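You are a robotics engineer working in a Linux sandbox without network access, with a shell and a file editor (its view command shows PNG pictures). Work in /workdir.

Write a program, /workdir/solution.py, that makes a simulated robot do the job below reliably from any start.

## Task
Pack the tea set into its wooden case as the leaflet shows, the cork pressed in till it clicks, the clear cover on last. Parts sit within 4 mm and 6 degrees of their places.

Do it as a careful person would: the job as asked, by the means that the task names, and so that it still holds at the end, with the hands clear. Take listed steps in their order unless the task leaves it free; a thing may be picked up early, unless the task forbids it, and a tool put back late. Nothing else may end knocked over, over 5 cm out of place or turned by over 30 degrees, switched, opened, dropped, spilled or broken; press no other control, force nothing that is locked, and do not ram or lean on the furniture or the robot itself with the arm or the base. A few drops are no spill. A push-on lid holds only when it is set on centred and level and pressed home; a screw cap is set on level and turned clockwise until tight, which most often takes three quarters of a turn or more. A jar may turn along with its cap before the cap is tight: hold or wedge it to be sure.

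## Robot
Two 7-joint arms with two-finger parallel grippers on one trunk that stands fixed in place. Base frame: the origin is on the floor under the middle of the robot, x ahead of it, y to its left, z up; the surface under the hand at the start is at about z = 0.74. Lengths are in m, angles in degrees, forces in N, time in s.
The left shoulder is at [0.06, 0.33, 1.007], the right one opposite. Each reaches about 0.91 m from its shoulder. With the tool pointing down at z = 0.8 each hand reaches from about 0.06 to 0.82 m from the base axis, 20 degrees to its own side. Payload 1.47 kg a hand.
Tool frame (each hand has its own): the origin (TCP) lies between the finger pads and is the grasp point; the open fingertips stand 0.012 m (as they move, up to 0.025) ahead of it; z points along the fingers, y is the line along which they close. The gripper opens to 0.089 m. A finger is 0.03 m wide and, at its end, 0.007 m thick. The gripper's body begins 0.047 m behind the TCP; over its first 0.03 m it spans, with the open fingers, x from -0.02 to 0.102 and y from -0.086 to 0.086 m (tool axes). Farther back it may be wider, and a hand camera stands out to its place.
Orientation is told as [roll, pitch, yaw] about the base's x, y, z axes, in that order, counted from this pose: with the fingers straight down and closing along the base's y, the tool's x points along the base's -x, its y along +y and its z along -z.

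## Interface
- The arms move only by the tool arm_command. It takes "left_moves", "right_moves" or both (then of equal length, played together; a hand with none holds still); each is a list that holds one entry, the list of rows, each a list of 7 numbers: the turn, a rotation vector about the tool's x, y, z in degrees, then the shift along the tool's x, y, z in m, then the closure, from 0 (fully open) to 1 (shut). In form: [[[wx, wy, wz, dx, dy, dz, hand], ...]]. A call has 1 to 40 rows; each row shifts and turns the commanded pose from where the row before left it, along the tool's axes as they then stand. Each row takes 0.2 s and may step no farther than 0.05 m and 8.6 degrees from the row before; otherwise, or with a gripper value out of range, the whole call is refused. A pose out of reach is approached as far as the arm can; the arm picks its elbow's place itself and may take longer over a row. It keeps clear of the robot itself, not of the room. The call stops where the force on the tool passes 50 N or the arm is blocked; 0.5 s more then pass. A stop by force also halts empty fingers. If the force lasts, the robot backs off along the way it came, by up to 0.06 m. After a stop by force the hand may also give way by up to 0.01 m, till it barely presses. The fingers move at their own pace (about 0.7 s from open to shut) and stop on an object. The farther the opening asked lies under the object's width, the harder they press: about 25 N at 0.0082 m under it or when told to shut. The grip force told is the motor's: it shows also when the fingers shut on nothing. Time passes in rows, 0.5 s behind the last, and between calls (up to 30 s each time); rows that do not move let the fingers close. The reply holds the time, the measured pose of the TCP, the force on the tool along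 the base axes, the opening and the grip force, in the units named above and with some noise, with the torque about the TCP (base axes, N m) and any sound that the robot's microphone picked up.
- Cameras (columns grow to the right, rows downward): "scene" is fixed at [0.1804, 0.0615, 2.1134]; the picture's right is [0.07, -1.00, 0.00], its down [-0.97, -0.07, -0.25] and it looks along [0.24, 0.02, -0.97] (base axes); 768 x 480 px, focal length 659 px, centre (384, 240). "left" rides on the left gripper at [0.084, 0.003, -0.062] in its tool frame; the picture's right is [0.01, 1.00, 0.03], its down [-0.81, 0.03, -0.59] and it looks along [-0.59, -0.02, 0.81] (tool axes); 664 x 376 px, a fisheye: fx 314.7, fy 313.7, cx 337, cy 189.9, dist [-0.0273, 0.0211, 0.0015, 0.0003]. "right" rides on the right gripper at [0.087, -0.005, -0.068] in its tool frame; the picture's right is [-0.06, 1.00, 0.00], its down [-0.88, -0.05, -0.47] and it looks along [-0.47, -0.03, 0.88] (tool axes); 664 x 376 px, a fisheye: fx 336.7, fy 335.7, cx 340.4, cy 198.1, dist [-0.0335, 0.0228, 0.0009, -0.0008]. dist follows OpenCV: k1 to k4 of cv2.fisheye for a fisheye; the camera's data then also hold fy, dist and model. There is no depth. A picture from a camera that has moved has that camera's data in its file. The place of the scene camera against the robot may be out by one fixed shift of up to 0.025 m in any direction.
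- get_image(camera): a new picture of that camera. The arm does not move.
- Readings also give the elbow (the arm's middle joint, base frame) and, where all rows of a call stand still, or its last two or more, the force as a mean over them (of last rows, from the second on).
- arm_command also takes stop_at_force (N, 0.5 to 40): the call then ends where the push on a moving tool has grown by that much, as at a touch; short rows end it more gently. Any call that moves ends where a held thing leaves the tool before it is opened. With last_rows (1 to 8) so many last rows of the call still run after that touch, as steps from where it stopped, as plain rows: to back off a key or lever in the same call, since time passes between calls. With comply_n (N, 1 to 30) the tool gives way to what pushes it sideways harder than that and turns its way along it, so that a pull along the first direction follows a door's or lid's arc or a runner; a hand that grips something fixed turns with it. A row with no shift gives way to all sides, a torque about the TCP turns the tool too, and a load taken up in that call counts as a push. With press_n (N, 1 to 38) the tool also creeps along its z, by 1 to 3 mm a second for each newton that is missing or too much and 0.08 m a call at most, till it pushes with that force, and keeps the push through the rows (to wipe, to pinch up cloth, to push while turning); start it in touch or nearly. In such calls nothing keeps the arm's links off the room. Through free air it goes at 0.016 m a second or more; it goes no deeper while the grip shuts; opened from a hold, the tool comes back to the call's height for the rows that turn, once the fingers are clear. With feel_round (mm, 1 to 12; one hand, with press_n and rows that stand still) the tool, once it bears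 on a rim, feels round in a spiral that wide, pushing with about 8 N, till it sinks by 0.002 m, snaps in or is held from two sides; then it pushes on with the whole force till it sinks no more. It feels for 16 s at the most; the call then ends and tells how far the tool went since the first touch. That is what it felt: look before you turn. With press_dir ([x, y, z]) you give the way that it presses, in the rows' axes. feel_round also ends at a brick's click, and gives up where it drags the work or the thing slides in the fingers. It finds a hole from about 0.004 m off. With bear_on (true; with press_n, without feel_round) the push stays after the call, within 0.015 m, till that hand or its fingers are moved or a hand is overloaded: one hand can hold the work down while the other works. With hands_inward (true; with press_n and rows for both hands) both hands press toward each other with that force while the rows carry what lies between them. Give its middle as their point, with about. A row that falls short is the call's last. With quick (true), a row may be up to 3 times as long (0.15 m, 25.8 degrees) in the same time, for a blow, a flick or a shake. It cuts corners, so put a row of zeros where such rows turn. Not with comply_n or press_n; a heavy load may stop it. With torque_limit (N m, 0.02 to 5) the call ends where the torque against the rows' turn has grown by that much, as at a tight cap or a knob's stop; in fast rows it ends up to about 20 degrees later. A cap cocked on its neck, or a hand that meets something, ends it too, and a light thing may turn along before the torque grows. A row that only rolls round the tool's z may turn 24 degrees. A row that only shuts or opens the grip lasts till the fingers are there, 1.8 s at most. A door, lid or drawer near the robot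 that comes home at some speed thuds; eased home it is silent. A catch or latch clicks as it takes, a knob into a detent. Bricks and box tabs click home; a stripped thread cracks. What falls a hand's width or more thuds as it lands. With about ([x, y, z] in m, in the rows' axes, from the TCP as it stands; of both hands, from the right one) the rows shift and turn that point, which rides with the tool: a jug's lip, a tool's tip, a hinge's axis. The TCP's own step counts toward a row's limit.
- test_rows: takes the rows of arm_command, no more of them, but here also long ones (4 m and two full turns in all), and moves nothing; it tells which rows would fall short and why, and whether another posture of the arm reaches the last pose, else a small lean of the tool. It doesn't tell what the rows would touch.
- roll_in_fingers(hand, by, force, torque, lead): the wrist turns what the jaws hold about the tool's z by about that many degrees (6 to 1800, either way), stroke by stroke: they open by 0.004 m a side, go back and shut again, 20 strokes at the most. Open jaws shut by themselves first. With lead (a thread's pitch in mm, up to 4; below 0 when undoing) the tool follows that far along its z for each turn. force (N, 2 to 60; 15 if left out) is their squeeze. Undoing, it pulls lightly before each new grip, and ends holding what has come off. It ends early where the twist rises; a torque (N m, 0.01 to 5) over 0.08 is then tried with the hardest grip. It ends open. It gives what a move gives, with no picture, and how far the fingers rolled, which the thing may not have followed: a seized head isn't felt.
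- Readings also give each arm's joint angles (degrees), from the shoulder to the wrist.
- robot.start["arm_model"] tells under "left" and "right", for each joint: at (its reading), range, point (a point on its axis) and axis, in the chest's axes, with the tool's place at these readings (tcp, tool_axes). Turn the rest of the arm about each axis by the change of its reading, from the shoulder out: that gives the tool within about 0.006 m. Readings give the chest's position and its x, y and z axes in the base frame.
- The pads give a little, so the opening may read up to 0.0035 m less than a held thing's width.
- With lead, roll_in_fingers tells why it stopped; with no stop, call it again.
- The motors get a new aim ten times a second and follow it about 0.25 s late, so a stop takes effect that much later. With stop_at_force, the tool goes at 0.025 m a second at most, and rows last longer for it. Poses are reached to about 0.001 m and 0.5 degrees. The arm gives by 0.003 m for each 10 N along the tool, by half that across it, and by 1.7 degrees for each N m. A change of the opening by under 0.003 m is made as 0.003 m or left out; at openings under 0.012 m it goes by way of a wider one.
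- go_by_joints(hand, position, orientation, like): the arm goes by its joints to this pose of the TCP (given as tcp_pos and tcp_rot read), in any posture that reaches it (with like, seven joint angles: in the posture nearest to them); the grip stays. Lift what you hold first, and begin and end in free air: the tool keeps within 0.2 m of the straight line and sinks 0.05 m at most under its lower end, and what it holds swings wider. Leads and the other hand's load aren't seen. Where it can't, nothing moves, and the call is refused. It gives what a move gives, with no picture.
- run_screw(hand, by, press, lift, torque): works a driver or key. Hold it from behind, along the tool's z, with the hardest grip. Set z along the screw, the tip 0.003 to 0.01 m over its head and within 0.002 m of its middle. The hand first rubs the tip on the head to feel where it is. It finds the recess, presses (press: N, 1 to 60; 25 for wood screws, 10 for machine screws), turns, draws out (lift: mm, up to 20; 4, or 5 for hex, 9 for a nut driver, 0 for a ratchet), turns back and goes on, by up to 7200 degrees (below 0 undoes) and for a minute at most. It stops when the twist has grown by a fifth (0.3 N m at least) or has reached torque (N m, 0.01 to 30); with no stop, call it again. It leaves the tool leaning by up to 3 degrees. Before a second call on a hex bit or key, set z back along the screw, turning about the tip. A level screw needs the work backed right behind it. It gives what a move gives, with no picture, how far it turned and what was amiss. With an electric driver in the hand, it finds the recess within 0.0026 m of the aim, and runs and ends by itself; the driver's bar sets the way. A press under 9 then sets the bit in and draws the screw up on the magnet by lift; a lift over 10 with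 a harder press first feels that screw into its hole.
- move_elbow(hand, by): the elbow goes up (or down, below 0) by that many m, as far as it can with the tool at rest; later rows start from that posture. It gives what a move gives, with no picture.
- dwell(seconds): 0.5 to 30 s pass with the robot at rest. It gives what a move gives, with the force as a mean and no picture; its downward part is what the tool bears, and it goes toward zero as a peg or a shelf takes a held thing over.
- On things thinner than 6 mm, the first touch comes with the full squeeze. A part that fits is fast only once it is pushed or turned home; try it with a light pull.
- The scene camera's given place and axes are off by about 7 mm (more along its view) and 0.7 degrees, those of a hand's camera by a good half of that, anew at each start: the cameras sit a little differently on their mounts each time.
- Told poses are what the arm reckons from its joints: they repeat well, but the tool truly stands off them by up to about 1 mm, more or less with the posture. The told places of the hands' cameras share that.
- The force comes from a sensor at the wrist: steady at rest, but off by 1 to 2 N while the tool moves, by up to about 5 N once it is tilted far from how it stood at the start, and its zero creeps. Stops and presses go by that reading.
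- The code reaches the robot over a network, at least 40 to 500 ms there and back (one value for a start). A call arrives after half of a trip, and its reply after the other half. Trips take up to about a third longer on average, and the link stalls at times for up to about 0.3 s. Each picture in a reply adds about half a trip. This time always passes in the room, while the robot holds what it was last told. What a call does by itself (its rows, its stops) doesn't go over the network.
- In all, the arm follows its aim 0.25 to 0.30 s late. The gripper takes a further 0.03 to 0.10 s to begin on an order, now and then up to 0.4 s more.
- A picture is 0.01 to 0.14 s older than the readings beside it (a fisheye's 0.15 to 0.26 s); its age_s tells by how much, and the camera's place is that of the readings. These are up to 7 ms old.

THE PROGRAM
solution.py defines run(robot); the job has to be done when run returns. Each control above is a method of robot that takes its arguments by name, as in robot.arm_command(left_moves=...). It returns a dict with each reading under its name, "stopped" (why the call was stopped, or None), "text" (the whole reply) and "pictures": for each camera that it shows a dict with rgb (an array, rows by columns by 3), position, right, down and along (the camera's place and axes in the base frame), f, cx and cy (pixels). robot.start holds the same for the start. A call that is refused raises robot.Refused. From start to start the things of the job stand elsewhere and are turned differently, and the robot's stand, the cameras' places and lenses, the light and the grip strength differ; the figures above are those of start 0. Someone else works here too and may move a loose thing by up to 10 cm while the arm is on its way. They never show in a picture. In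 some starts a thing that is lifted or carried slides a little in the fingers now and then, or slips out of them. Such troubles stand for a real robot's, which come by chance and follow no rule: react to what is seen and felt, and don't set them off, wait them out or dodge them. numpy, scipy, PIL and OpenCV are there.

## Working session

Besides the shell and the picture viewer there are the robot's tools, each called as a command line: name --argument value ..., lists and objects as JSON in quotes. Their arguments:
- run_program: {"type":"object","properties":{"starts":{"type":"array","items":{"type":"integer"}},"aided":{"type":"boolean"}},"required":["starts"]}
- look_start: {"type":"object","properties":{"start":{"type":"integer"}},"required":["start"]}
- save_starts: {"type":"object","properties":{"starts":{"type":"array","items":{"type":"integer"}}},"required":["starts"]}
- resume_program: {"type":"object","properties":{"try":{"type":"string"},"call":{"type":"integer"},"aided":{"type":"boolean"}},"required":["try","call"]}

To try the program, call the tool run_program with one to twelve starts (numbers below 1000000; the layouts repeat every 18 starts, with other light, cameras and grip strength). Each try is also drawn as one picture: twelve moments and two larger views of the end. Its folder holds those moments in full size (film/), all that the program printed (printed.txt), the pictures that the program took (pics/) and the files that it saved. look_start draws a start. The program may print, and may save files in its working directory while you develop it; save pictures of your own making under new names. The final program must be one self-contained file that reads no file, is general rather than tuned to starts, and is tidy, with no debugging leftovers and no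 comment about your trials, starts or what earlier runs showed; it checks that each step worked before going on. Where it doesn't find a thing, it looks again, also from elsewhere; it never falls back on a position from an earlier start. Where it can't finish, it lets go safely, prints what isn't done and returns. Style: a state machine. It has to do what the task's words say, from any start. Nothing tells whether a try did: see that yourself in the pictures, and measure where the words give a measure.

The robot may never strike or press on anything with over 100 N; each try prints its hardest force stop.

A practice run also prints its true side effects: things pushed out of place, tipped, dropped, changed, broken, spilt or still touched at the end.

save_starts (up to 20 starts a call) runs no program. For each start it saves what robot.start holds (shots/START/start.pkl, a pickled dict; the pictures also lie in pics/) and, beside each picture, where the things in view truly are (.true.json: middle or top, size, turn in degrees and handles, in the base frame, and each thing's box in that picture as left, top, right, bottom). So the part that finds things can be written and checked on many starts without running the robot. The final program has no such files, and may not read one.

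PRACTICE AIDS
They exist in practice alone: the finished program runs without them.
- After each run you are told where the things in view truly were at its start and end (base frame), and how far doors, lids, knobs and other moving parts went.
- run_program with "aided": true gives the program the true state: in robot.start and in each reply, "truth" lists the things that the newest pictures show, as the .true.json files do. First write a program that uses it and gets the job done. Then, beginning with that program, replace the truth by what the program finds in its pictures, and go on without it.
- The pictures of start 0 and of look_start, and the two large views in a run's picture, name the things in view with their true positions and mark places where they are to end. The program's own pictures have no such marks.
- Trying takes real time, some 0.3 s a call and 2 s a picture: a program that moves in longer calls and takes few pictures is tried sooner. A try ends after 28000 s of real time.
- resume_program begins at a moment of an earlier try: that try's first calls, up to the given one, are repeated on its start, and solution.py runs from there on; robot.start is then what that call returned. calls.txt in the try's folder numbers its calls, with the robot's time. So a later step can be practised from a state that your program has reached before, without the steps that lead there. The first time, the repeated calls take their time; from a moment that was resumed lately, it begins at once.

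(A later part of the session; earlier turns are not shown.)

```bash
cd /workdir; sed -n 1480,1840p solution.py
```

```text
        distance = np.clip(distance, 0.3, 0.62 - 0.004 * pitch)
        position = hand.position_at(direction, distance, self.SURVEY_HEIGHT)
        hand.travel(hand.facing(position, pitch), self.SURVEY_HEIGHT)
        hand.play([hand.aim])
        return hand.look()

    def look_at(self, position):
        return [self.look_from(position[0], position[1] + aside, 10) for aside in (0.07, -0.07)]

    def move_over(self, goal):
        """Travels to the goal, as low as the things on the way allow."""
        hand, table = self.hand, self.case.position[2]
        points = hand_points(hand.opening)[::3]
        if hand.held is not None:
            points = np.r_[points, transform(scaled(hand.held, self.part.mm), self.part.kind.skin)]
        solids = [solid for thing in (self.things if hand.held is None else self.others) for solid in thing.solids()]
        lean = max(tilt_of(tool @ FINGERS_DOWN) for tool in (hand.aim, goal))
        for z in np.arange(table + 0.08 + min(lean, 90) * 2 * MM, table + 0.3, 0.01):
            swept = np.concatenate([transform(tool, points) for tool in hand.arc(goal, z)])
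            if swept[:, 2].min() > table + 0.066 and clearance(swept, solids) > 0.02:
                break
        hand.travel(goal, max(z, min(goal[2, 3], hand.aim[2, 3])))

    def seat_of(self, step):
        return self.case.pose @ pose(np.array(step.seat) * self.case.mm, step.yaw)

    def riders(self, step):
        """The parts that have been put on top of the step's part."""
        return [other.thing for other in self.steps
                if other.thing and other.seat[:2] == step.seat[:2] and other.seat[2] > step.seat[2]]

    def misfit(self, step):
        """How far the step's part is from its seat, as a share of what is allowed."""
        miss = step_between(self.seat_of(step), step.thing.pose)
        turn = abs(wrapped(miss[5], step.kind.period)) * (step.kind.period > 15)
        return max(length(miss[:2]) / (4 * MM), turn / 6)

    def place(self, spot):
        """The spot, or else the seat, drawn a little toward the part that is under it."""
        seat = self.seat_of(self.step)
        for below in self.packed:
            if below.kind is self.step.on:
                seat[:2, 3] += 0.4 * (below.position - seat[:3, 3])[:2]
        return seat if spot is None else spot

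    def plan(self, part, spot, limit=np.inf):
        if tilt_of(part.pose) > 60:
            return None
        grasp = plan_grasp(self.hands, part, self.place(spot), self.others, limit)
        return grasp and replace(grasp, spot=spot)

    def free_spots(self):
        """A few poses on the table, near both arms, where there is room for the part."""
        part = self.part
        solids = [solid for thing in self.others for solid in thing.solids()]
        yaws = (0,) if part.kind.grip_turn == 15 else range(0, 180, 30)
        spots = [self.case.pose @ pose(shift, yaw) for yaw in yaws
                 for shift in block(np.arange(-0.3, 0.31, 0.02), np.arange(-0.26, 0.2, 0.02), (0,))]
        spots.sort(key=lambda spot: max(hand.bearing(spot[:3, 3])[1] for hand in self.hands))

        def free(spot):
            foot = transform(spot, 0.6 * part.mm * part.kind.corners)[:, :2]
            on_table = (foot @ self.table[:, :2].T + self.table[:, 2]).max() < 0
            room = 0.015 if part.kind is COVER else 0.035
            return on_table and clearance(transform(spot, part.mm * part.kind.skin), solids) > room

        return list(islice(filter(free, spots), 4))

    def goal(self):
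        """Where the part is to end."""
        return self.place(self.grasp.spot) @ pose(yaw=self.grasp.spin)

    def put_pose(self, height=0.0):
        """The tool's pose with the part at a height over its goal."""
        return raised(self.goal() @ pose((0, self.NUDGES[self.tries] * MM, 0)), height) @ inverse(self.hand.held)

    def above_place(self):
        return self.hand.tool[2, 3] - self.put_pose()[2, 3]

    def move_case(self, place):
        """Takes note of the case's new place; what is packed in it goes along."""
        change = standing(place, self.case.position[2]) @ inverse(self.case.pose)
        for thing in [self.case] + self.packed:
            thing.pose = change @ thing.pose

    def follow_case(self, view):
        """Measures the case anew. Tells whether it is still about where it was."""
        place, found = measure(self.case, [view], self.things, (3, 3, 0.2, 0.03, 0.03, 0.7))
        if found.support > 0.8 and found.count > 60:
            self.move_case(place)
        return found.support > 0.45

    def side_view(self):
        view = self.watcher.look()
        view.tool = shifted(view.tool, self.watcher_offset)
        return view

    def sight(self):
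        """Measures the part's seat, and how the part sits in the fingers. Tells whether the seat is there."""
        part, hand, view = self.part, self.hand, self.hand.look()
        part.pose = view.tool @ hand.held
        if self.seating:
            if not self.follow_case(view):
                return False
            for below in [thing for thing in self.packed if thing.kind is self.step.on]:
                place, found = measure(below, [view], self.things, (2, 2, 0.2, 0, 0, 0))
                if found.support > 0.75 and found.count > 25:
                    below.pose = standing(place, below.position[2])
        if self.riders(self.step):
            return True
        others, stages = self.others, [([view], (2, 0.3, 1, 0.1, 3, 0.2))]
        if self.watcher:
            side = self.watcher.look()
            self.watcher_offset = arm_offset(side, view, part)
            side.tool = shifted(side.tool, self.watcher_offset)
            others.append(gripper(view.tool, view.opening))
            stages = [([side], (3, 0, 3, 0, 4, 0)), ([view, side], (1, 0.3, 0.5, 0.1, 0.5, 0.2))]
        for views, spread in stages:
            place, found = measure_held(part.bare() if self.watcher else part, views, others, spread, view.tool)
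            if found.support > GOOD_FIT:
                part.pose, hand.held = place, inverse(view.tool) @ place
        return True

    # ---- states

    def survey(self):
        """Looks over the whole table with both hands, from other places each time."""
        self.views = views = []
        ahead, aside, _ = transform(pose(yaw=130 * self.surveys), (0.07 * bool(self.surveys), 0, 0))
        self.surveys += 1
        for hand in self.hands:
            self.use(hand)
            outward = np.sign(hand.shoulder[1])
            for x, y, pitch, opening in ((0.40, 0.22, 10, 1), (0.47, 0.35, 20, 0.02), (0.60, 0.30, 5, 1),
                                         (0.57, 0.06, 0, 1), (0.45, 0.04, 20, 0.02)):
                hand.set_opening(opening, wait=False)
                views.append(self.look_from(x + ahead, 0.12 + outward * (y + aside), pitch))
            if not self.things:
                calibrate_on_fingers(hand, blended([view for view in views if view.hand is hand]))
        return self.take_stock if self.things else self.calibrate

    def calibrate(self):
        views = self.views
        case = find_case(views, self.TABLE_GUESS)
        for hand in reversed(self.hands):
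            self.use(hand)
            hand.set_opening(0.06, wait=False)
            direction, distance = hand.bearing(case.position)
            position = hand.position_at(direction, min(distance, 0.68), case.position[2] + 0.17)
            for turn in (-40, -160, -280):
                hand.travel(pose(position, direction + turn) @ FINGERS_DOWN, position[2] + 0.02)
                views.append(hand.look())
        learn_colour("table", case.points(lathe((150, 0), (175, 0), (200, 0))), views)
        learn_colour("brown", case.points(lathe((20, FLOOR), (40, FLOOR))), views)
        blends = {hand: blended([view for view in views if view.hand is hand]) for hand in self.hands}
        found = calibrate_on_case(case, views, blends)
        if found.support < 0.6:
            raise Trouble("the case does not show clearly")
        self.case, self.things = case, [case] + find_leaflet(views, case)
        return self.take_stock

    def take_stock(self):
        case, views = self.case, self.views
        found = find_parts(self.missing(), Chart(views, case.position, (0.4, 0.65), 2.5 * MM), case, self.things)
        self.things += found
        dividers = [thing for thing in found if thing.kind in DIVIDERS]
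        if len(dividers) > 1:
            middle = np.mean([thing.position for thing in dividers], axis=0)
            self.things.append(Thing(REST, pose((*middle[:2], case.position[2]), yaw_of(dividers[0].pose)), case.mm))
        if not self.step:
            self.table = faces(np.concatenate([thing.points(thing.kind.corners)[:, :2] for thing in self.things]))
        for thing in found:
            if thing.kind is CADDY:
                learn_colour("red", thing.points(lathe((21, 45))), views)
            if thing.kind is LONG:
                learn_colour("tan", thing.points(block(range(-90, 91, 5), (0,), (24,))), views)
        return self.survey if self.missing() and self.surveys < 3 else self.choose

    def choose(self):
        """Picks the part and the grasp for the first step that is not done."""
        self.step = step = next((step for step in self.steps if not step.done), None)
        if not step or step.attempts >= self.MOST_ATTEMPTS or self.surveys > self.MOST_SURVEYS:
            return self.finish
        loose = [thing for thing in self.things if thing.kind is step.kind and thing not in self.packed]
        parts = [step.thing] if step.thing else [thing for thing in loose if thing.home is not None] or loose
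        if not parts:
            return self.survey
        spot = None
        if step.kind is COVER and not self.reviewed:
            if parts[0].upright and not overlap(parts[0], self.case):
                return self.review
            spot = parts[0].home
        step.attempts += 1
        plans = []
        for self.part in parts:
            grasp = self.plan(self.part, spot)
            plans.append((grasp.cost if grasp else np.inf, self.part, grasp))
        cost, self.part, self.grasp = min(plans, key=lambda plan: plan[0])
        return self.approach if cost < 12 else self.choose_stopover

    def choose_stopover(self):
        """Looks for a free spot on the table from which the part is easier to pack."""
        limit = self.grasp.cost if self.grasp else np.inf
        for spot in self.free_spots():
            first = self.plan(self.part, spot, limit)
            second = first and self.plan(replace(self.part, pose=spot), None, limit - first.cost)
            if second:
                self.grasp, limit = first, first.cost + second.cost
        return self.approach if self.grasp else self.choose_handover

    def choose_handover(self):
        """Plans how one hand lifts a part that has fallen over, and the other takes it from there.

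        Where it lies badly for that, it is first laid on a free spot.
        """
        part, spots = self.part, self.free_spots()
        if tilt_of(part.pose) > 45:
            for spot in [None] + spots[:2]:
                self.grasp = plan_handover(self.hands, part, self.place(spot), self.others)
                if self.grasp:
                    self.grasp.then.spot = spot
                    return self.approach
            self.grasp = plan_shift(self.hands, part, spots, self.others)
        if not self.grasp:
            raise Trouble(f"no hand can bring the {part.kind.name} to its place")
        return self.approach

    def approach(self):
        self.use(self.grasp.hand)
        self.hand.set_opening(self.grasp.opening, wait=False)
        self.move_over(backed(self.part.pose @ self.grasp.hold, self.HOVER))
        return self.locate

    def locate(self):
        """Measures the part from above, and again from just over it in case it was being moved."""
        part, hand, hold = self.part, self.hand, self.grasp.hold
        top = -transform(inverse(hold), part.kind.corners * part.mm)[:, 2].min()
        least, steady = (GOOD_FIT, 2 * MM) if part.upright else (FAIR_FIT, 4 * MM)
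        for within in (8 * MM, steady):
            views, expected = [hand.look()], part.pose
            if part.kind is FROG and part.upright:
                part.pose = facing_pose(part, views, self.others)
            place, found = measure_at_rest(part, views, self.others)
            moved = length((place - expected)[:3, 3])
            if found.support < least or moved > within:
                raise Trouble(f"the {part.kind.name} is not where it was")
            part.pose = place
            if abs(yaw_of(inverse(expected) @ place)) > 8:
                return self.choose
            hand.go(hand.eased(backed(place @ hold, top + 0.026 + within))[0])
        return self.pick

    def search(self):
        """Looks for a part that someone has moved on the table."""
        part = self.part
        self.hand.set_opening(FULL_OPENING, wait=False)
        chart = Chart(self.look_at(part.position), part.position, (0.22, 0.22), 2.5 * MM)
        found = find_parts([part.kind], chart, self.case, self.others)
        if not found:
            return self.search_fallen
        part.pose = found[0].pose
        return self.choose

    def search_fallen(self):
        """Looks from three sides for a part that may lie anywhere and any way up."""
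        part, hand = self.part, self.hand
        hand.set_opening(FULL_OPENING, wait=False)
        position = np.r_[part.middle()[:2], self.case.position[2] + part.kind.height * part.mm + 0.13]
        solids, views = solids_near(self.others, position), []
        for roll in sorted((-120, 0, 120), reverse=bool(hand.roll > 0)):
            tool = pose(position, hand.bearing(position)[0] + roll - 180) @ FINGERS_DOWN
            free = clearance(transform(tool, hand_points(FULL_OPENING)), solids) > 0.02
            self.move_over(tool if free else at_height(tool, self.SURVEY_HEIGHT))
            views.append(hand.look())
        self.follow_case(views[-1])
        self.step.thing = None
        guesses = [guess for guess in (self.seat_of(self.step), part.home) if guess is not None]
        place = find_fallen(part.kind, Chart(views, position, (0.2, 0.2), 3 * MM), self.case, self.others, guesses)
        if place is None:
            self.things, self.part = self.others, None
            return self.survey
        part.pose = place
        return self.choose

    def search_case(self):
        """Looks for the case after someone has moved it."""
        case = self.case
        self.use(self.hand)
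        views = self.look_at(case.position)
        guess = find_case(views, case.position[2]).pose
        self.move_case(pose(guess[:3, 3], yaw_of(case.pose) + wrapped(yaw_of(inverse(case.pose) @ guess), 180)))
        place, found = measure(case, views, self.things, (6, 6, 0, 0, 0, 3))
        self.move_case(place)
        self.step.attempts += 1
        if found.support < GOOD_FIT or self.step.attempts > self.MOST_ATTEMPTS:
            raise Trouble("the case does not show clearly")
        return self.carry

    def pick(self):
        """Grips the part and lifts it. Beside a fallen one, the fingers first feel for what it lies on."""
        part, hand, grasp = self.part, self.hand, self.grasp
        goal = hand.eased(part.pose @ grasp.hold)[0]
        if part.home is None:
            part.home = part.pose
        if hand.feel(backed(goal, 2 * MM if grasp.then else 0), 6, 5 * MM):
            raise Trouble(f"the fingers met something at the {part.kind.name}")
        if grasp.then and hand.feel(backed(goal, -5 * MM), 3, 0.6 * MM):
            hand.go(backed(hand.aim, MM))
        hand.set_opening(0)
        if hand.opening < 2 * MM or abs(hand.opening - grasp.width) > 4.5 * MM:
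            raise Trouble(f"the fingers missed the {part.kind.name}")
        hand.held, hand.clicked = as_gripped(hand.tool, part.pose, grasp.hold), False
        if self.giver:
            giver, self.giver = self.giver, None
            giver.hand.let_go(giver.opening, 2 * self.HOVER)
            self.origin = part.home
            self.use(hand)
            return self.carry
        self.origin, self.step.thing, self.reviewed = part.pose, None, False
        hand.go(hand.eased(raised(hand.aim, 0.03))[0], shift=0.01)
        return self.offer if grasp.then else self.carry

    def offer(self):
        """Holds a fallen part out to the other hand, which takes it the right way up."""
        giver, part = self.hand, self.part
        giver.travel(self.grasp.spot @ inverse(giver.held), self.SURVEY_HEIGHT)
        part.pose = giver.tool @ giver.held
        self.giver, self.grasp = self.grasp, self.grasp.then
        self.hand = hand = self.grasp.hand
        hand.set_opening(self.grasp.opening, wait=False)
        hand.travel(backed(part.pose @ self.grasp.hold, 2.5 * self.HOVER), hand.aim[2, 3])
        hand.go(backed(part.pose @ self.grasp.hold, self.HOVER))
        return self.pick

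    def carry(self):
        hand, part = self.hand, self.part
        self.tries = 0
        self.move_over(self.put_pose(part.kind.hover))
        part.pose = hand.tool @ hand.held
        if self.seating and part.kind in DIVIDERS:
            self.watcher = next(other for other in self.hands if other is not hand)
            self.watcher.set_opening(FULL_OPENING, wait=False)
            self.watcher.travel(lookout(self.watcher, hand, part, self.others), self.SURVEY_HEIGHT - 0.04)
        return self.aim

    def aim(self):
        hand = self.hand
        if tilt_of(self.goal()) < 45 and not self.sight():
            return self.search_case
        if not self.seating:
            hand.go(hand.eased(self.put_pose(0.035))[0])
            return self.lower
        if self.part.kind is not COVER:
            hand.go(self.put_pose(max(self.step.entry, 28 * (not self.step.on)) * self.case.mm + 0.007))
            self.sight()
        if self.watcher:
            return self.hook_in
        hand.go(self.put_pose(self.above_place() - 2 * MM))
        return self.lower

    def back_off(self):
```

```bash
cd /workdir/dev; cat > v1.py <<'E'
import sys,cv2,glob,numpy as np
d=sys.argv[1];cols=int(sys.argv[2]);ims=[]
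for n in sys.argv[3:]:
    f=glob.glob(f'/workdir/runs/{d}/pics/{int(n):03d}_*.png')[0]
    im=(255*(cv2.imread(f)/255.)**0.7).astype(np.uint8)[::-1,::-1].copy()
    cv2.putText(im,f.split('/')[-1],(4,16),0,0.5,(255,255,255),2);cv2.putText(im,f.split('/')[-1],(4,16),0,0.5,(0,0,255),1);ims.append(im)
while len(ims)%cols: ims.append(ims[0]*0)
cv2.imwrite('/workdir/my/a.png',np.vstack([np.hstack(ims[i:i+cols]) for i in range(0,len(ims),cols)]))
E
python3 v1.py 032_start89 2 117 118 163 164 166 167 178 179
```

```text
(no output)
```

View /workdir/my/a.png

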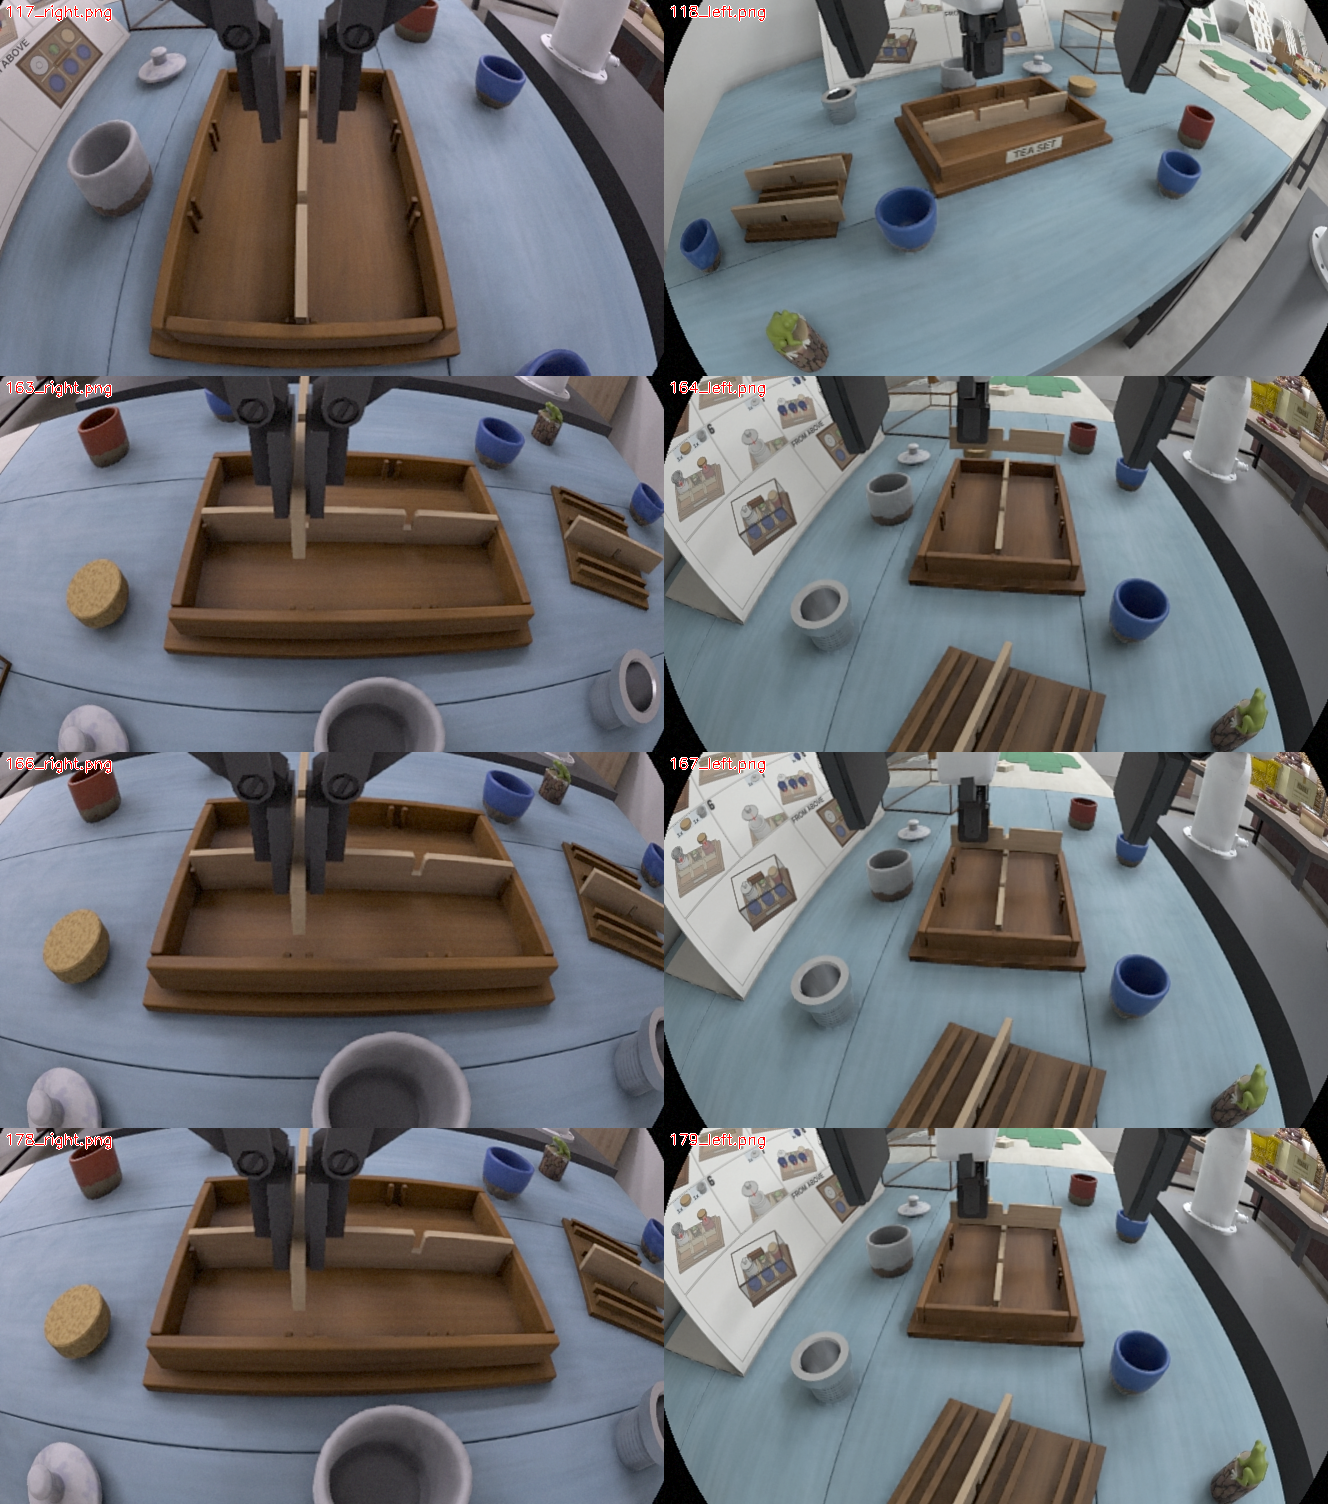

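```bash
cd /workdir/dev; python3 v1.py 032_start89 2 124 134 136 139 141 143; cp ../my/a.png ../my/b.png; python3 - <<'E'
import cv2,numpy as np
def c(n,x,y,w=160,h=90):
    im=(255*(cv2.imread(f'/workdir/runs/032_start89/pics/{n}.png')/255.)**0.7).astype(np.uint8)[::-1,::-1]
    return cv2.resize(im[y:y+h,x:x+w],None,fx=4,fy=4,interpolation=cv2.INTER_CUBIC)
cv2.imwrite('/workdir/my/a.png',np.hstack([c('118_left',50,150),c('164_left',265,25)]))
E
```

```text
(no output)
```

View /workdir/my/a.png

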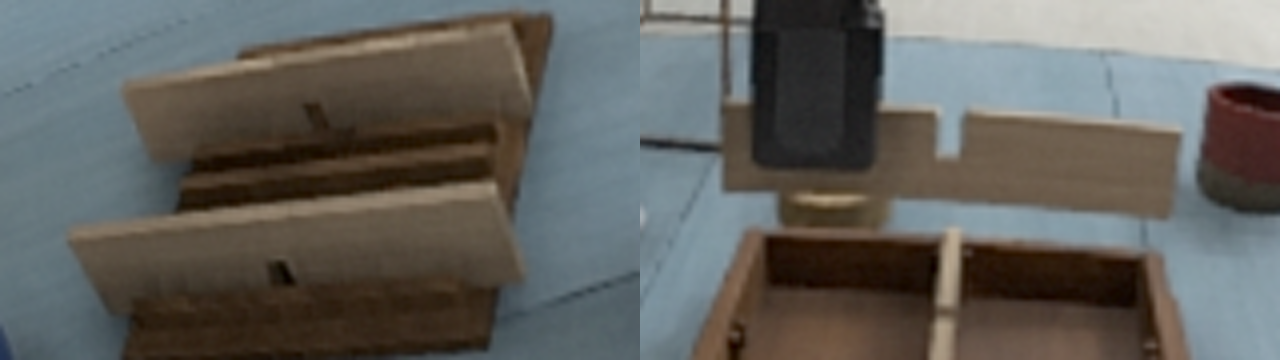

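View /workdir/my/b.png

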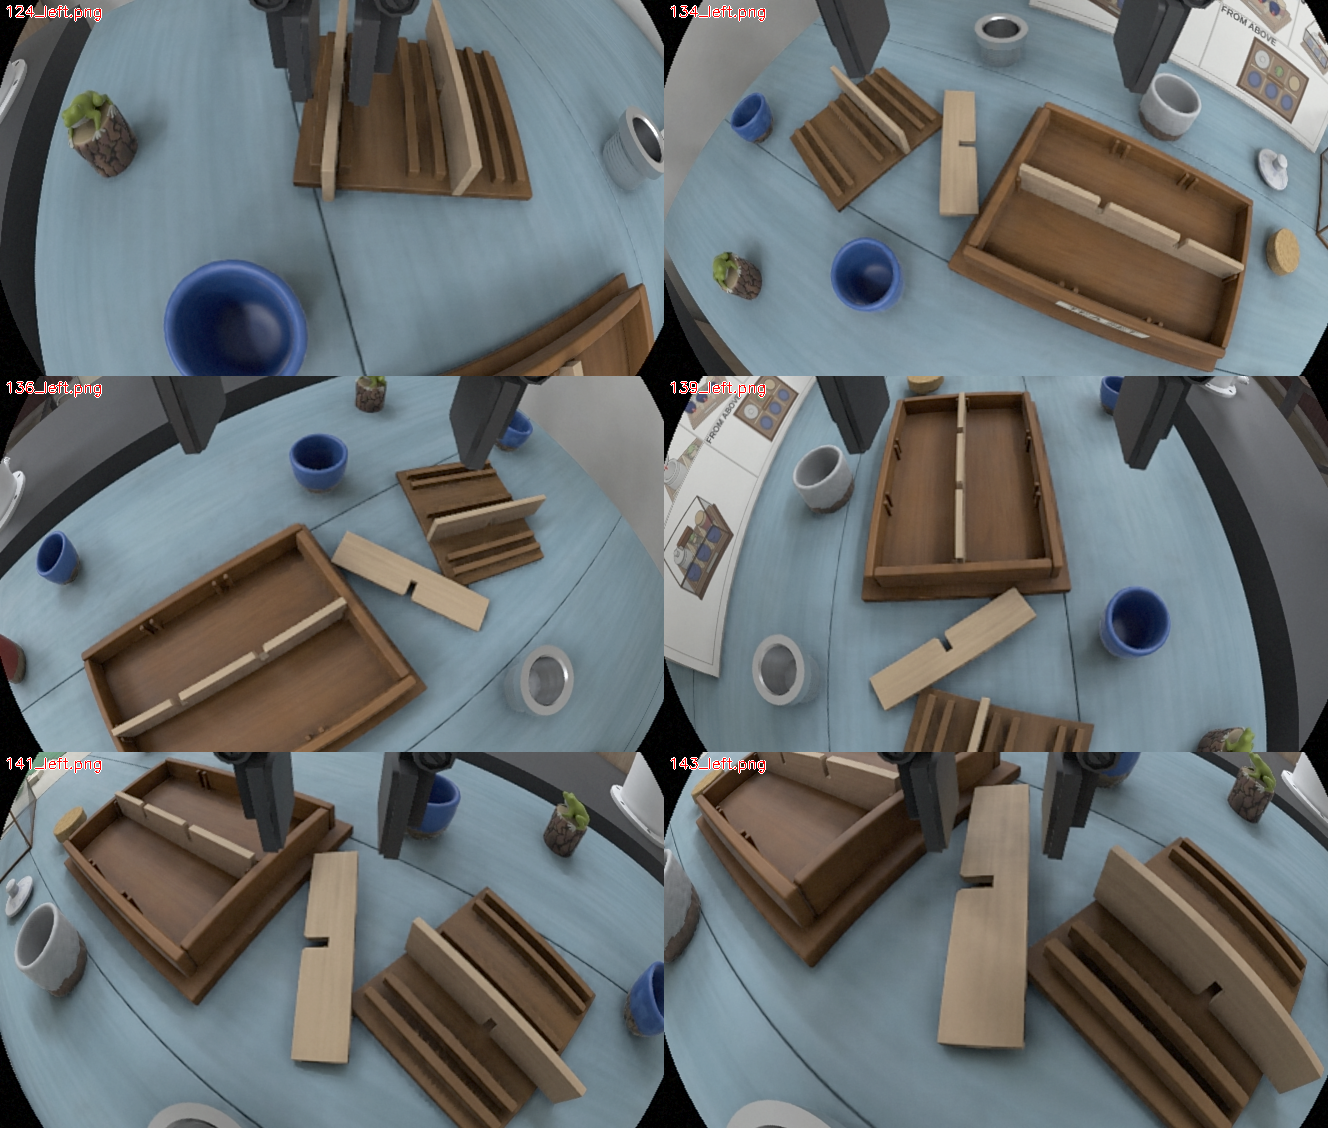

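```bash
cd /workdir/src; cat b_shapes.py
```

```text
# ---------------------------------------------------------------- the parts and the gripper

@dataclass(eq=False)
class Outline:
    """Convex solids of one colour whose common silhouette is looked for.

    Without a colour, it is the near lip of a mouth: an edge with a darker inside.
    """
    colour: str
    solids: list
    where: callable = None  # tells from x, y and z which of its points are of use


@dataclass(eq=False)
class Kind:
    name: str
    outlines: list
    bulk: list              # convex solids that block the view and the hand
    width: float = 0.0      # between the pads
    grips: tuple = ()       # (offset toward the camera, height of the fingertips, cost)
    period: int = 15        # the turn after which it looks the same
    grip_turn: int = 15     # the turn between the ways to grip it
    hover: float = 0.06     # how high over its seat (m) it is brought in
    waists: tuple = ()      # (height, width) at which it is lifted when it has fallen over, best first
    all_round: list = None  # its outlines from any side, where they differ
    opaque: list = None     # what blocks the view, where that is not its bulk

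    @cached_property
    def faces(self):
        return [faces(solid) for solid in self.bulk]

    @cached_property
    def screens(self):
        return self.faces if self.opaque is None else [faces(solid) for solid in self.opaque]

    @cached_property
    def corners(self):
        return np.concatenate(self.bulk)

    @cached_property
    def skin(self):
        """Points on its surface, close enough together to test for room."""
        if self.grip_turn == 15:
            return self.corners
        return block(*(np.linspace(-half, half, int(half / 12) + 2) for half in self.halves), (0, self.height / 2))

    @cached_property
    def height(self):
        return self.corners[:, 2].max()

    @cached_property
    def halves(self):
        return self.corners[:, :2].max(axis=0)

    @cached_property
    def radius(self):
        return length(self.corners[:, :2]).max()

    @property
    def colour(self):
        return self.outlines[0].colour


def pot(name, colour, profile, mouth, fingertips):
    outlines = [Outline(colour, [lathe(*profile)], lambda x, y, z: z > 20), Outline("", [lathe(mouth)]),
                Outline("bark", [lathe(*profile)], lambda x, y, z: z < 7)]
    radii, heights = zip(*profile)
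    return Kind(name, outlines, [lathe(*profile, sides=16)], 2 * max(radii), ((0, fingertips, 0),),
                waists=[(z, 2 * np.interp(min(z + 12, 39), heights, radii)) for z in (11, 23, 35)])


def divider(name, half, teeth, spine, offsets):
    """A plate whose spine (bottom, top) runs through; between its teeth (from, to) lie the notches."""
    grips = tuple((offset, fingertips, cost + extra)
                  for offset, cost in offsets for fingertips, extra in ((11, 0), (17.5, 1)))
    plate = [np.r_[slab(half, 2.5, 0.6, 27.4), slab(half - 0.6, 2.5, 0, 28)]]
    outlines = [Outline("tan", plate, lambda x, y, z: (z > 10) | (abs(x) > half - 1)),
                Outline("tan", [slab(half, 2.5, 28, 28)])]
    notched = [slab(half, 2.5, *spine)] + [block(tooth, (-2.5, 2.5), (0.1, 27.9)) for tooth in teeth]
    return Kind(name, outlines, plate, 5, grips, 180, 180, all_round=[Outline("tan", notched)])


def frog_figure():
    """The frog on its stump, facing -y."""
    rump, belly, eye = (0.7, 10.6, 41.3, 4.8), (2.6, 0.6, 44.7, 5.5), (3.6, -7.7, 52.7, 2.8)
    head, snout = (1.7, -7.4, 49.6, 4.5), (0, -13.7, 52.4, 2.4)
    shoulder, elbow, wrist = (5.1, -4.1, 45.2, 2.9), (10.6, -3.6, 40.9, 1.6), (10.5, -9.5, 37.6, 1.3)
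    hip, knee = (3.3, 10.9, 40.4, 3.9), (11.1, 3.4, 43.6, 2.5)
    heel, toes = (9.5, 14.4, 37.7, 0.6), (15.2, 5.4, 36.9, 1.2)
    trunk = [np.concatenate(mirrored(balls(*ends))) for ends in ((rump, belly), (belly, head), (head, snout))]
    limbs = [balls(*ends) for ends in ((shoulder, elbow), (elbow, wrist), (hip, knee), (knee, heel), (heel, toes))]
    return trunk + mirrored(balls(eye), *limbs)


FLOOR, WALL_TOP, CELL = 8.5, 31.0, 67.0
GROOVE = 6.0                # how high the dividers stand in their rest
CASE = Kind("case", [Outline("bark", [slab(114.6, 81.1, 0.4, 8.4), slab(104.7, 71.2, FLOOR, 30.6)])],
            [slab(115, 81.5, 0, FLOOR)]
            + [block((-105, 105), (64.5 * s, 71.5 * s), (FLOOR, WALL_TOP)) for s in (1, -1)]
            + [block((98 * s, 105 * s), (-71.5, 71.5), (FLOOR, WALL_TOP)) for s in (1, -1)], period=180)
LONG = divider("long divider", 97.5, ((-97.5, -37), (-30, 30), (37, 97.5)), (0, 13.5),
               ((24, 0), (50, 2), (72, 4), (82, 5), (90, 6)))
SHORT = divider("short divider", 64, ((-64, -3.5), (3.5, 64)), (14.5, 28), ((26, 0), (38, 1), (52, 4)))
DIVIDERS = (LONG, SHORT)
MUG = pot("mug", "grey", ((21, 0), (25, 2.2), (26.5, 7), (27, 14), (27.2, 30), (27.2, 44), (25.8, 46)),
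          mouth=(23.2, 45.3), fingertips=31)
CADDY = pot("caddy", "red", ((18.5, 0), (22, 2.3), (23.4, 7), (23.8, 14), (24, 30), (24, 48), (22.7, 50)),
            mouth=(20, 49.3), fingertips=32)
CUP = pot("cup", "blue", ((13.3, 0), (18, 6), (22.2, 17), (24.3, 31), (24.7, 39), (23.3, 41.1)),
          mouth=(20.8, 40.5), fingertips=30)
FROG = Kind("frog", [Outline("bark", [lathe((16.8, 1.3), (16.8, 33))], lambda x, y, z: z < 28),
                     Outline("green", frog_figure())],
            [lathe((17, 0), (17, 55), sides=16)], 33.5, ((0, 19, 0),), 360, waists=((0, 33.5), (14, 33.5), (27, 33.5)))
CORK = Kind("cork", [Outline("wood", [lathe((22.85, 8), (22.85, 21))], lambda x, y, z: z < 20.9),
                     Outline("wood", [lathe((22.85, 21))])],
            [lathe((23, 8), (23, 22), sides=16), lathe((18, 0), (18, 8), sides=16)],
            46, ((0, 10.5, 0),), waists=((13, 46), (4, 46), (23, 46)),
            all_round=[Outline("wood", [lathe((22.85, 8), (22.85, 21)), lathe((18, 0), (18, 8))]),
                       Outline("wood", [lathe((22.85, 21))]), Outline("wood", [lathe((18, 0))])])
INFUSER = Kind("infuser", [Outline("grey", [lathe((26.1, 40.6))]), Outline("", [lathe((19.3, 40.9))])],
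               [lathe((26.2, 30), (26.2, 40), sides=16), lathe((17, 0), (19, 30), sides=16)],
               52.5, ((0, 31, 0),), waists=((11, 40), (26, 52.5), (40, 52.5)),
               all_round=[Outline("steel", [lathe((26.2, 31), (26.2, 40)), lathe((19.8, 0), (20, 31))]),
                          Outline("", [lathe((19.4, 40.2))]), Outline("grey", [lathe((19.8, 0))])])
LID_BODY = [lathe((26, 8.2), (26, 11.2), (8, 16)), lathe((7, 15), (7, 24)), lathe((7, 23), (9, 26), (9, 29), (5, 31))]
LID = Kind("lid", [Outline("grey", LID_BODY)],
           [lathe((16, 0), (26, 8), (26, 11), (8, 16), sides=16), lathe((8, 16), (9, 31), sides=16)],
           17, ((0, 18, 0),), waists=((9.5, 52), (1, 52), (18, 52)),
           all_round=[Outline("bark", LID_BODY + [lathe((14, 0), (17, 3), (17, 8))]), Outline("grey", [lathe((9, 28))])])
COVER_FRAME = [bar for z, side in product(((0, 3), (88, 91)), (1, -1))
               for bar in (block((107 * side, 110 * side), (-77, 77), z),
                           block((-110, 110), (74 * side, 77 * side), z))]
COVER = Kind("cover", [Outline("wood", [slab(110.2, 76.7, 88, 91)]), Outline("wood", [slab(34, 7.5, 91, 113)])],
             [slab(110.2, 76.7, 0, 91), slab(35, 7.5, 91, 113)], 16, ((0, 94, 0),), 180, 180, 0.11,
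             opaque=COVER_FRAME + [slab(36, 8.5, 91, 114)])
REST = Kind("divider rest", [], [slab(62, 70, 0, 13)], opaque=[])
LEAFLET = Kind("leaflet", [], [np.r_[block((-225, 225), (-10, 200), (0,)), block((-225, 225), (175, 200), (275,))]],
               opaque=[])

FULL_OPENING = 0.0888


def fingertip(opening):
    """How far the fingertips stand ahead of the TCP: the fingers swing on links of 55 mm."""
    return np.sqrt(0.055 ** 2 - (opening / 2 - 0.009) ** 2) - 0.030


def rounded_plate(half, radius, ys, end):
    angles = np.linspace(0, np.pi / 2, 5)
    edge = [(half - radius * (1 - np.cos(a)), end - radius * (1 - np.sin(a))) for a in angles] + [(half, -40)]
    return np.array([(side * x, y, z) for x, z in edge for side in (1, -1) for y in ys])


# One finger, in mm from the middle of its tip's inner edge.
FINGER = [rounded_plate(15.7, 4.8, (2.15, 6.9), 0), rounded_plate(15.0, 4.1, (0, 2.15), -1.7),
          block((-10, 10), (6.9, 13.9), (-40, -14.3))]
KNUCKLE = np.r_[block((-20, 20), (1, 16), (-31,)), block((-20, 20), (-25, 44), (-62, -90))]
CAMERA_BODY = block((0.02, 0.06, 0.112), (-0.025, 0, 0.025), (-0.045, -0.09))
WRIST = lathe((0.04, -0.11), (0.045, -0.18), (0.05, -0.25), sides=8)


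def both_fingers(solids, opening):
    """Solids of one finger, for both fingers in the tool frame."""
    root = np.array([0, opening / 2, fingertip(opening)])
    return [(solid * MM + root) * (1, side, 1) for side in (1, -1) for solid in solids]


def hand_points(opening):
    """Points on the surface of the gripper in the tool frame, to test for room."""
    across = np.linspace(-1, 1, 9)
    finger = [block(15.5 * across, (0, 3.5, 7), (0, -7, -14, -24)), block(10 * across, (10.5, 14), (-13, -22, -31)),
              block(20 * across[::2], (18,), (-33,)), block(20 * across[::2], (31,), (-48,)),
              block(20 * across[::2], (44,), (-60, -90))]
    return np.concatenate(both_fingers(finger, opening) + [CAMERA_BODY, WRIST])


@dataclass(eq=False)
class Thing:
    kind: Kind
    pose: np.ndarray
    mm: float               # the length of one of its shape's millimetres
    home: np.ndarray = None  # where it stood when the fingers first went for it

    @property
    def position(self):
        return self.pose[:3, 3]

    @property
    def upright(self):
        return tilt_of(self.pose) < 0.01

    def points(self, points):
        return transform(self.pose, np.asarray(points, float) * self.mm)

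    def bare(self):
        """The thing with its whole silhouette as its only outline."""
        return replace(self, kind=replace(self.kind, outlines=[Outline(self.kind.colour, self.kind.bulk)]))

    def middle(self):
        return self.points((0, 0, self.kind.height / 2))

    def laid(self, position, heading, tilt):
        """Its pose when it rests, tipped that way, on a level surface at the position."""
        turned = pose(position, heading, tilt) @ pose(-UP * self.kind.height / 2 * self.mm)
        return raised(turned, position[2] - transform(turned, self.kind.corners * self.mm)[:, 2].min())

    def all_round(self):
        """The thing with the outlines that hold from any side."""
        return replace(self, kind=replace(self.kind, outlines=self.kind.all_round or self.kind.outlines))

    def solids(self):
        return [placed_faces(planes, self.pose, self.mm) for planes in self.kind.faces]

    def screens(self):
        return [placed_faces(planes, self.pose, self.mm) for planes in self.kind.screens]
```

```bash
cd /workdir/src; cat c_view.py
```

```text
# ---------------------------------------------------------------- pictures

# Mean and spread of log(red / green) and log(green / blue), with the grey fingers as white.
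PALETTE = {
    "table": ((-0.15, -0.08), (0.045, 0.05)),
    "grey": ((-0.01, 0.01), (0.045, 0.05)),
    "blue": ((-0.38, -0.52), (0.16, 0.16)),
    "green": ((-0.17, 0.85), (0.09, 0.24)),
    "tan": ((0.14, 0.34), (0.055, 0.14)),
    "brown": ((0.37, 0.35), (0.095, 0.18)),
    "red": ((0.9, 0.05), (0.2, 0.15)),
}
WIDEST_RAY = np.radians(57)


def sample(image, pixels):
    """The image at subpixel places, given as an array (..., 2)."""
    flat = pixels.reshape(-1, pixels.shape[-2], 2).astype(np.float32)
    values = cv2.remap(image, flat, None, cv2.INTER_LINEAR, borderMode=cv2.BORDER_REPLICATE)
    return values.reshape(pixels.shape[:-1] + image.shape[2:])


class View:
    """A picture of a hand camera, with the tool's pose and the opening at that moment."""

    def __init__(self, hand, picture, opening):
        self.hand, self.opening = hand, opening
        self.rgb = np.asarray(picture["rgb"])
        self.tool = camera_pose(picture) @ inverse(hand.told_mount)
        self.focal = np.array([picture["f"], picture["fy"]])
        self.centre = np.array([picture["cx"], picture["cy"]]) - 0.5
        self.distortion = np.r_[np.asarray(picture["dist"])[::-1], 1.0]

    @property
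    def camera(self):
        return self.tool @ self.hand.mount

    def pixels(self, points):
        """Where points in the camera's frame show in the picture."""
        aside = np.hypot(points[..., 0], points[..., 1]) + 1e-12
        angle = np.arctan2(aside, points[..., 2])
        bent = angle * np.polyval(self.distortion, angle ** 2)
        return points[..., :2] * (bent / aside)[..., None] * self.focal + self.centre

    def project(self, points):
        return self.pixels(transform(inverse(self.camera), points))

    def rays(self, pixels):
        """The directions in the base frame that the pixels look along."""
        flat = (pixels - self.centre) / self.focal
        angle = bent = length(flat)
        for _ in range(6):
            angle = bent / np.polyval(self.distortion, angle ** 2)
        return np.c_[unit(flat) * np.sin(angle)[:, None], np.cos(angle)] @ self.camera[:3, :3].T

    @cached_property
    def framed(self):
        """1 where the lens gives a usable picture."""
        rows, columns = np.indices(self.rgb.shape[:2])
        mask = length((np.dstack([columns, rows]) - self.centre) / self.focal) < WIDEST_RAY
        return np.pad(mask[3:-3, 3:-3], 3).astype(np.uint8)

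    @cached_property
    def open(self):
        """1 where the picture shows the room and not the fingers."""
        fingers = np.zeros_like(self.framed)
        for solid in both_fingers(FINGER + [KNUCKLE], self.opening):
            corners = self.pixels(transform(inverse(self.hand.mount), solid))
            cv2.fillConvexPoly(fingers, cv2.convexHull(corners.round().astype(np.int32)), 1)
        return self.framed & (1 - cv2.dilate(fingers, np.ones((9, 9), np.uint8)))

    def chroma(self):
        logs = np.log(cv2.GaussianBlur(self.rgb.astype(np.float32), (0, 0), 1.0) * self.hand.white + 6)
        return logs[..., :2] - logs[..., 1:]

    @cached_property
    def colours(self):
        """For each colour, how likely each pixel is to have it (0 to 255)."""
        chroma = self.chroma()
        odds = {}
        for name, (mean, spread) in self.hand.palette.items():
            distance = (((chroma - np.float32(mean)) / np.float32(spread)) ** 2).sum(axis=2)
            odds[name] = (1 + distance / 8) ** -5
        total = sum(odds.values()) + 0.004
        odds["wood"] = odds["tan"] + odds["brown"]
        odds["bark"] = odds["wood"] + odds["grey"]
        odds["steel"] = odds["bark"] + odds["table"] / 2
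        return {name: (255 * value / total).astype(np.uint8) for name, value in odds.items()}

    def colour_at(self, name, pixels):
        return sample(self.colours[name], pixels) / np.float32(255)


def camera_pose(picture):
    matrix = pose(picture["position"])
    axes = np.c_[picture["right"], picture["down"], picture["along"]]
    matrix[:3, :3] = Rotation.from_matrix(axes).as_matrix()
    return matrix


# ---------------------------------------------------------------- fitting outlines

def silhouette(solids, eye, spacing):
    """Points on the common silhouette of convex solids as seen from eye, with outward normals."""
    cones, pieces = [], []
    for solid in solids:
        rays = unit(solid - eye)
        middle = unit(rays.mean(axis=0))
        flat = rays @ np.linalg.svd(middle[None])[2][1:].T / np.maximum(rays @ middle, 0.02)[:, None]
        first = cv2.convexHull(np.float32(1000 * flat), returnPoints=False)[:, 0]
        second = np.roll(first, -1)
        normals = unit(np.cross(rays[first], rays[second]))
        normals *= -np.sign(normals @ middle)[:, None]
        along = np.r_[0, np.cumsum(length(rays[first] - rays[second]))]
        marks = np.arange(spacing / 2, along[-1], spacing)
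        edge = np.searchsorted(along, marks) - 1
        share = ((marks - along[edge]) / np.diff(along)[edge])[:, None]
        cones.append(normals)
        pieces.append((solid[first[edge]] * (1 - share) + solid[second[edge]] * share, normals[edge]))
    kept = []
    for own, (points, normals) in zip(cones, pieces):
        outside = np.ones(len(points), bool)
        for cone, beyond in product(cones, (0.002, 0.009)):
            if cone is not own:
                outside &= ((unit(points - eye) + beyond * normals) @ cone.T).max(axis=1) > 0
        kept.append(np.c_[points, normals][outside])
    return np.hsplit(np.concatenate(kept), 2)


def hidden(eye, points, solids, margin=1.2 * MM):
    """Which of the points lie behind or within the solids (given by their faces)."""
    blocked = np.zeros(len(points), bool)
    for planes in solids:
        slope = (points - eye) @ planes[:, :3].T + 1e-12
        crossing = (margin - planes[:, :3] @ eye - planes[:, 3]) / slope
        enter = np.where(slope < 0, crossing, 0).max(axis=1)
        blocked |= enter < np.minimum(np.where(slope > 0, crossing, 1).min(axis=1), 1)
    return blocked


@dataclass(eq=False)
class Sighting:
    """An outline expected in a view; place(x) takes the outline's points to the camera's frame."""
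    view: View
    outline: Outline
    place: callable
    blockers: list = ()

    def expected(self, x):
        """The outline's visible points, with their pixels and outward directions in the picture."""
        view, matrix = self.view, self.place(x)
        eye = inverse(matrix)[:3, 3]
        points, normals = silhouette(self.outline.solids, eye, 0.011)
        seen = transform(matrix, points)
        pixels = view.pixels(seen)
        keep = self.outline.where(*points.T) if self.outline.where else np.ones(len(points), bool)
        if len(points):
            keep &= sample(view.framed if self.outline.colour == "dark" else view.open, pixels) > 0
        if len(points) and np.ptp(self.outline.solids[0][:, 2]) == 0:
            keep &= (eye[2] > points[:, 2]) == (points[:, 2] > 0)
        if not self.outline.colour:
            keep &= (unit(points * (1, 1, 0)) * unit(eye - points)).sum(axis=1) > 0.05
        keep &= ~hidden(view.camera[:3, 3], transform(view.camera, seen), self.blockers)
        normals = unit(normals @ matrix[:3, :3].T)
        along = unit(view.pixels(seen + 1e-4 * np.cross(normals, unit(seen))) - pixels)
        return points[keep], pixels[keep], np.c_[-along[:, 1], along[:, 0]][keep]

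    def edges(self, x, reach):
        """For each visible point, the best edge within reach (pixels) across the outline."""
        points, pixels, outward = self.expected(x)
        if not len(points):
            return points, pixels, outward, np.zeros(0)
        offsets = np.arange(-reach - 3, reach + 3.1, 0.5)
        line = pixels[:, None] + outward[:, None] * offsets[:, None]
        along = (outward[:, ::-1] * (1, -1))[:, None]
        image = self.view.rgb.astype(np.float32)
        profile = np.mean([sample(image, line + aside * along) for aside in (-1.3, 0, 1.3)], axis=0)
        slope = 2 * gaussian_filter1d(profile, 1.6, axis=1, order=1, mode="nearest")
        brighter = slope.mean(axis=2)
        strength = np.hypot(brighter, 1.5 * length(slope - brighter[..., None]))
        if self.outline.colour in ("", "dark"):
            fitting = 1.0 * (brighter > 0)
        else:
            colour = self.view.colour_at(self.outline.colour, line)
            fitting = np.roll(colour, 4, axis=1) * (1 - 0.6 * np.roll(colour, -5, axis=1))
        peak = (strength >= np.roll(strength, 1, axis=1)) & (strength >= np.roll(strength, -1, axis=1))
        merit = peak * (np.abs(offsets) <= reach) * fitting * strength ** 2 / (strength ** 2 + 16)
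        best = np.clip((merit * np.exp(-0.5 * (offsets / reach) ** 2)).argmax(axis=1), 1, len(offsets) - 2)
        index = np.arange(len(points))
        before, at, after = (strength[index, best + k] for k in (-1, 0, 1))
        offset = offsets[best] + 0.25 * np.clip((before - after) / (before - 2 * at + after - 1e-9), -1, 1)
        return points, pixels + outward * offset[:, None], outward, np.clip(4 * merit[index, best] - 0.2, 0, 1)


@dataclass
class Fit:
    x: np.ndarray
    support: float      # the share of the visible outline that lies on an edge
    count: int          # the number of outline points on an edge


def fit(sightings, spread, reaches=(8, 4, 2), start=None):
    """Robust least squares for the parameters x, which are near zero within spread."""
    spread = np.asarray(spread, float)
    x = np.zeros(len(spread)) if start is None else np.array(start, float)
    for reach in reaches:
        edges = [sighting.edges(x, reach) for sighting in sightings]
        trust = np.concatenate([edge[3] for edge in edges])

        def misses(at):
            return np.concatenate([((s.view.pixels(transform(s.place(at), points)) - found) * outward).sum(axis=1)
                                   for s, (points, found, outward, _) in zip(sightings, edges)])

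        miss = misses(x)
        slopes = np.stack([(misses(x + 0.01 * step) - miss) / 0.01 for step in np.diag(spread)], axis=1)
        change = np.zeros(len(x))
        for softness in np.geomspace(reach, max(reach / 5, 0.5), 8):
            weights = trust / (1 + ((miss + slopes @ change) / softness) ** 2)
            change = -np.linalg.solve(slopes.T * weights @ slopes + np.eye(len(x)),
                                      slopes.T @ (weights * miss) + x / spread)
        x = x + change * spread
    on_edge = (np.abs(misses(x)) < 1.2) & (trust > 0.2)
    return Fit(x, on_edge.sum() / max(len(on_edge), 1), int(on_edge.sum()))
```

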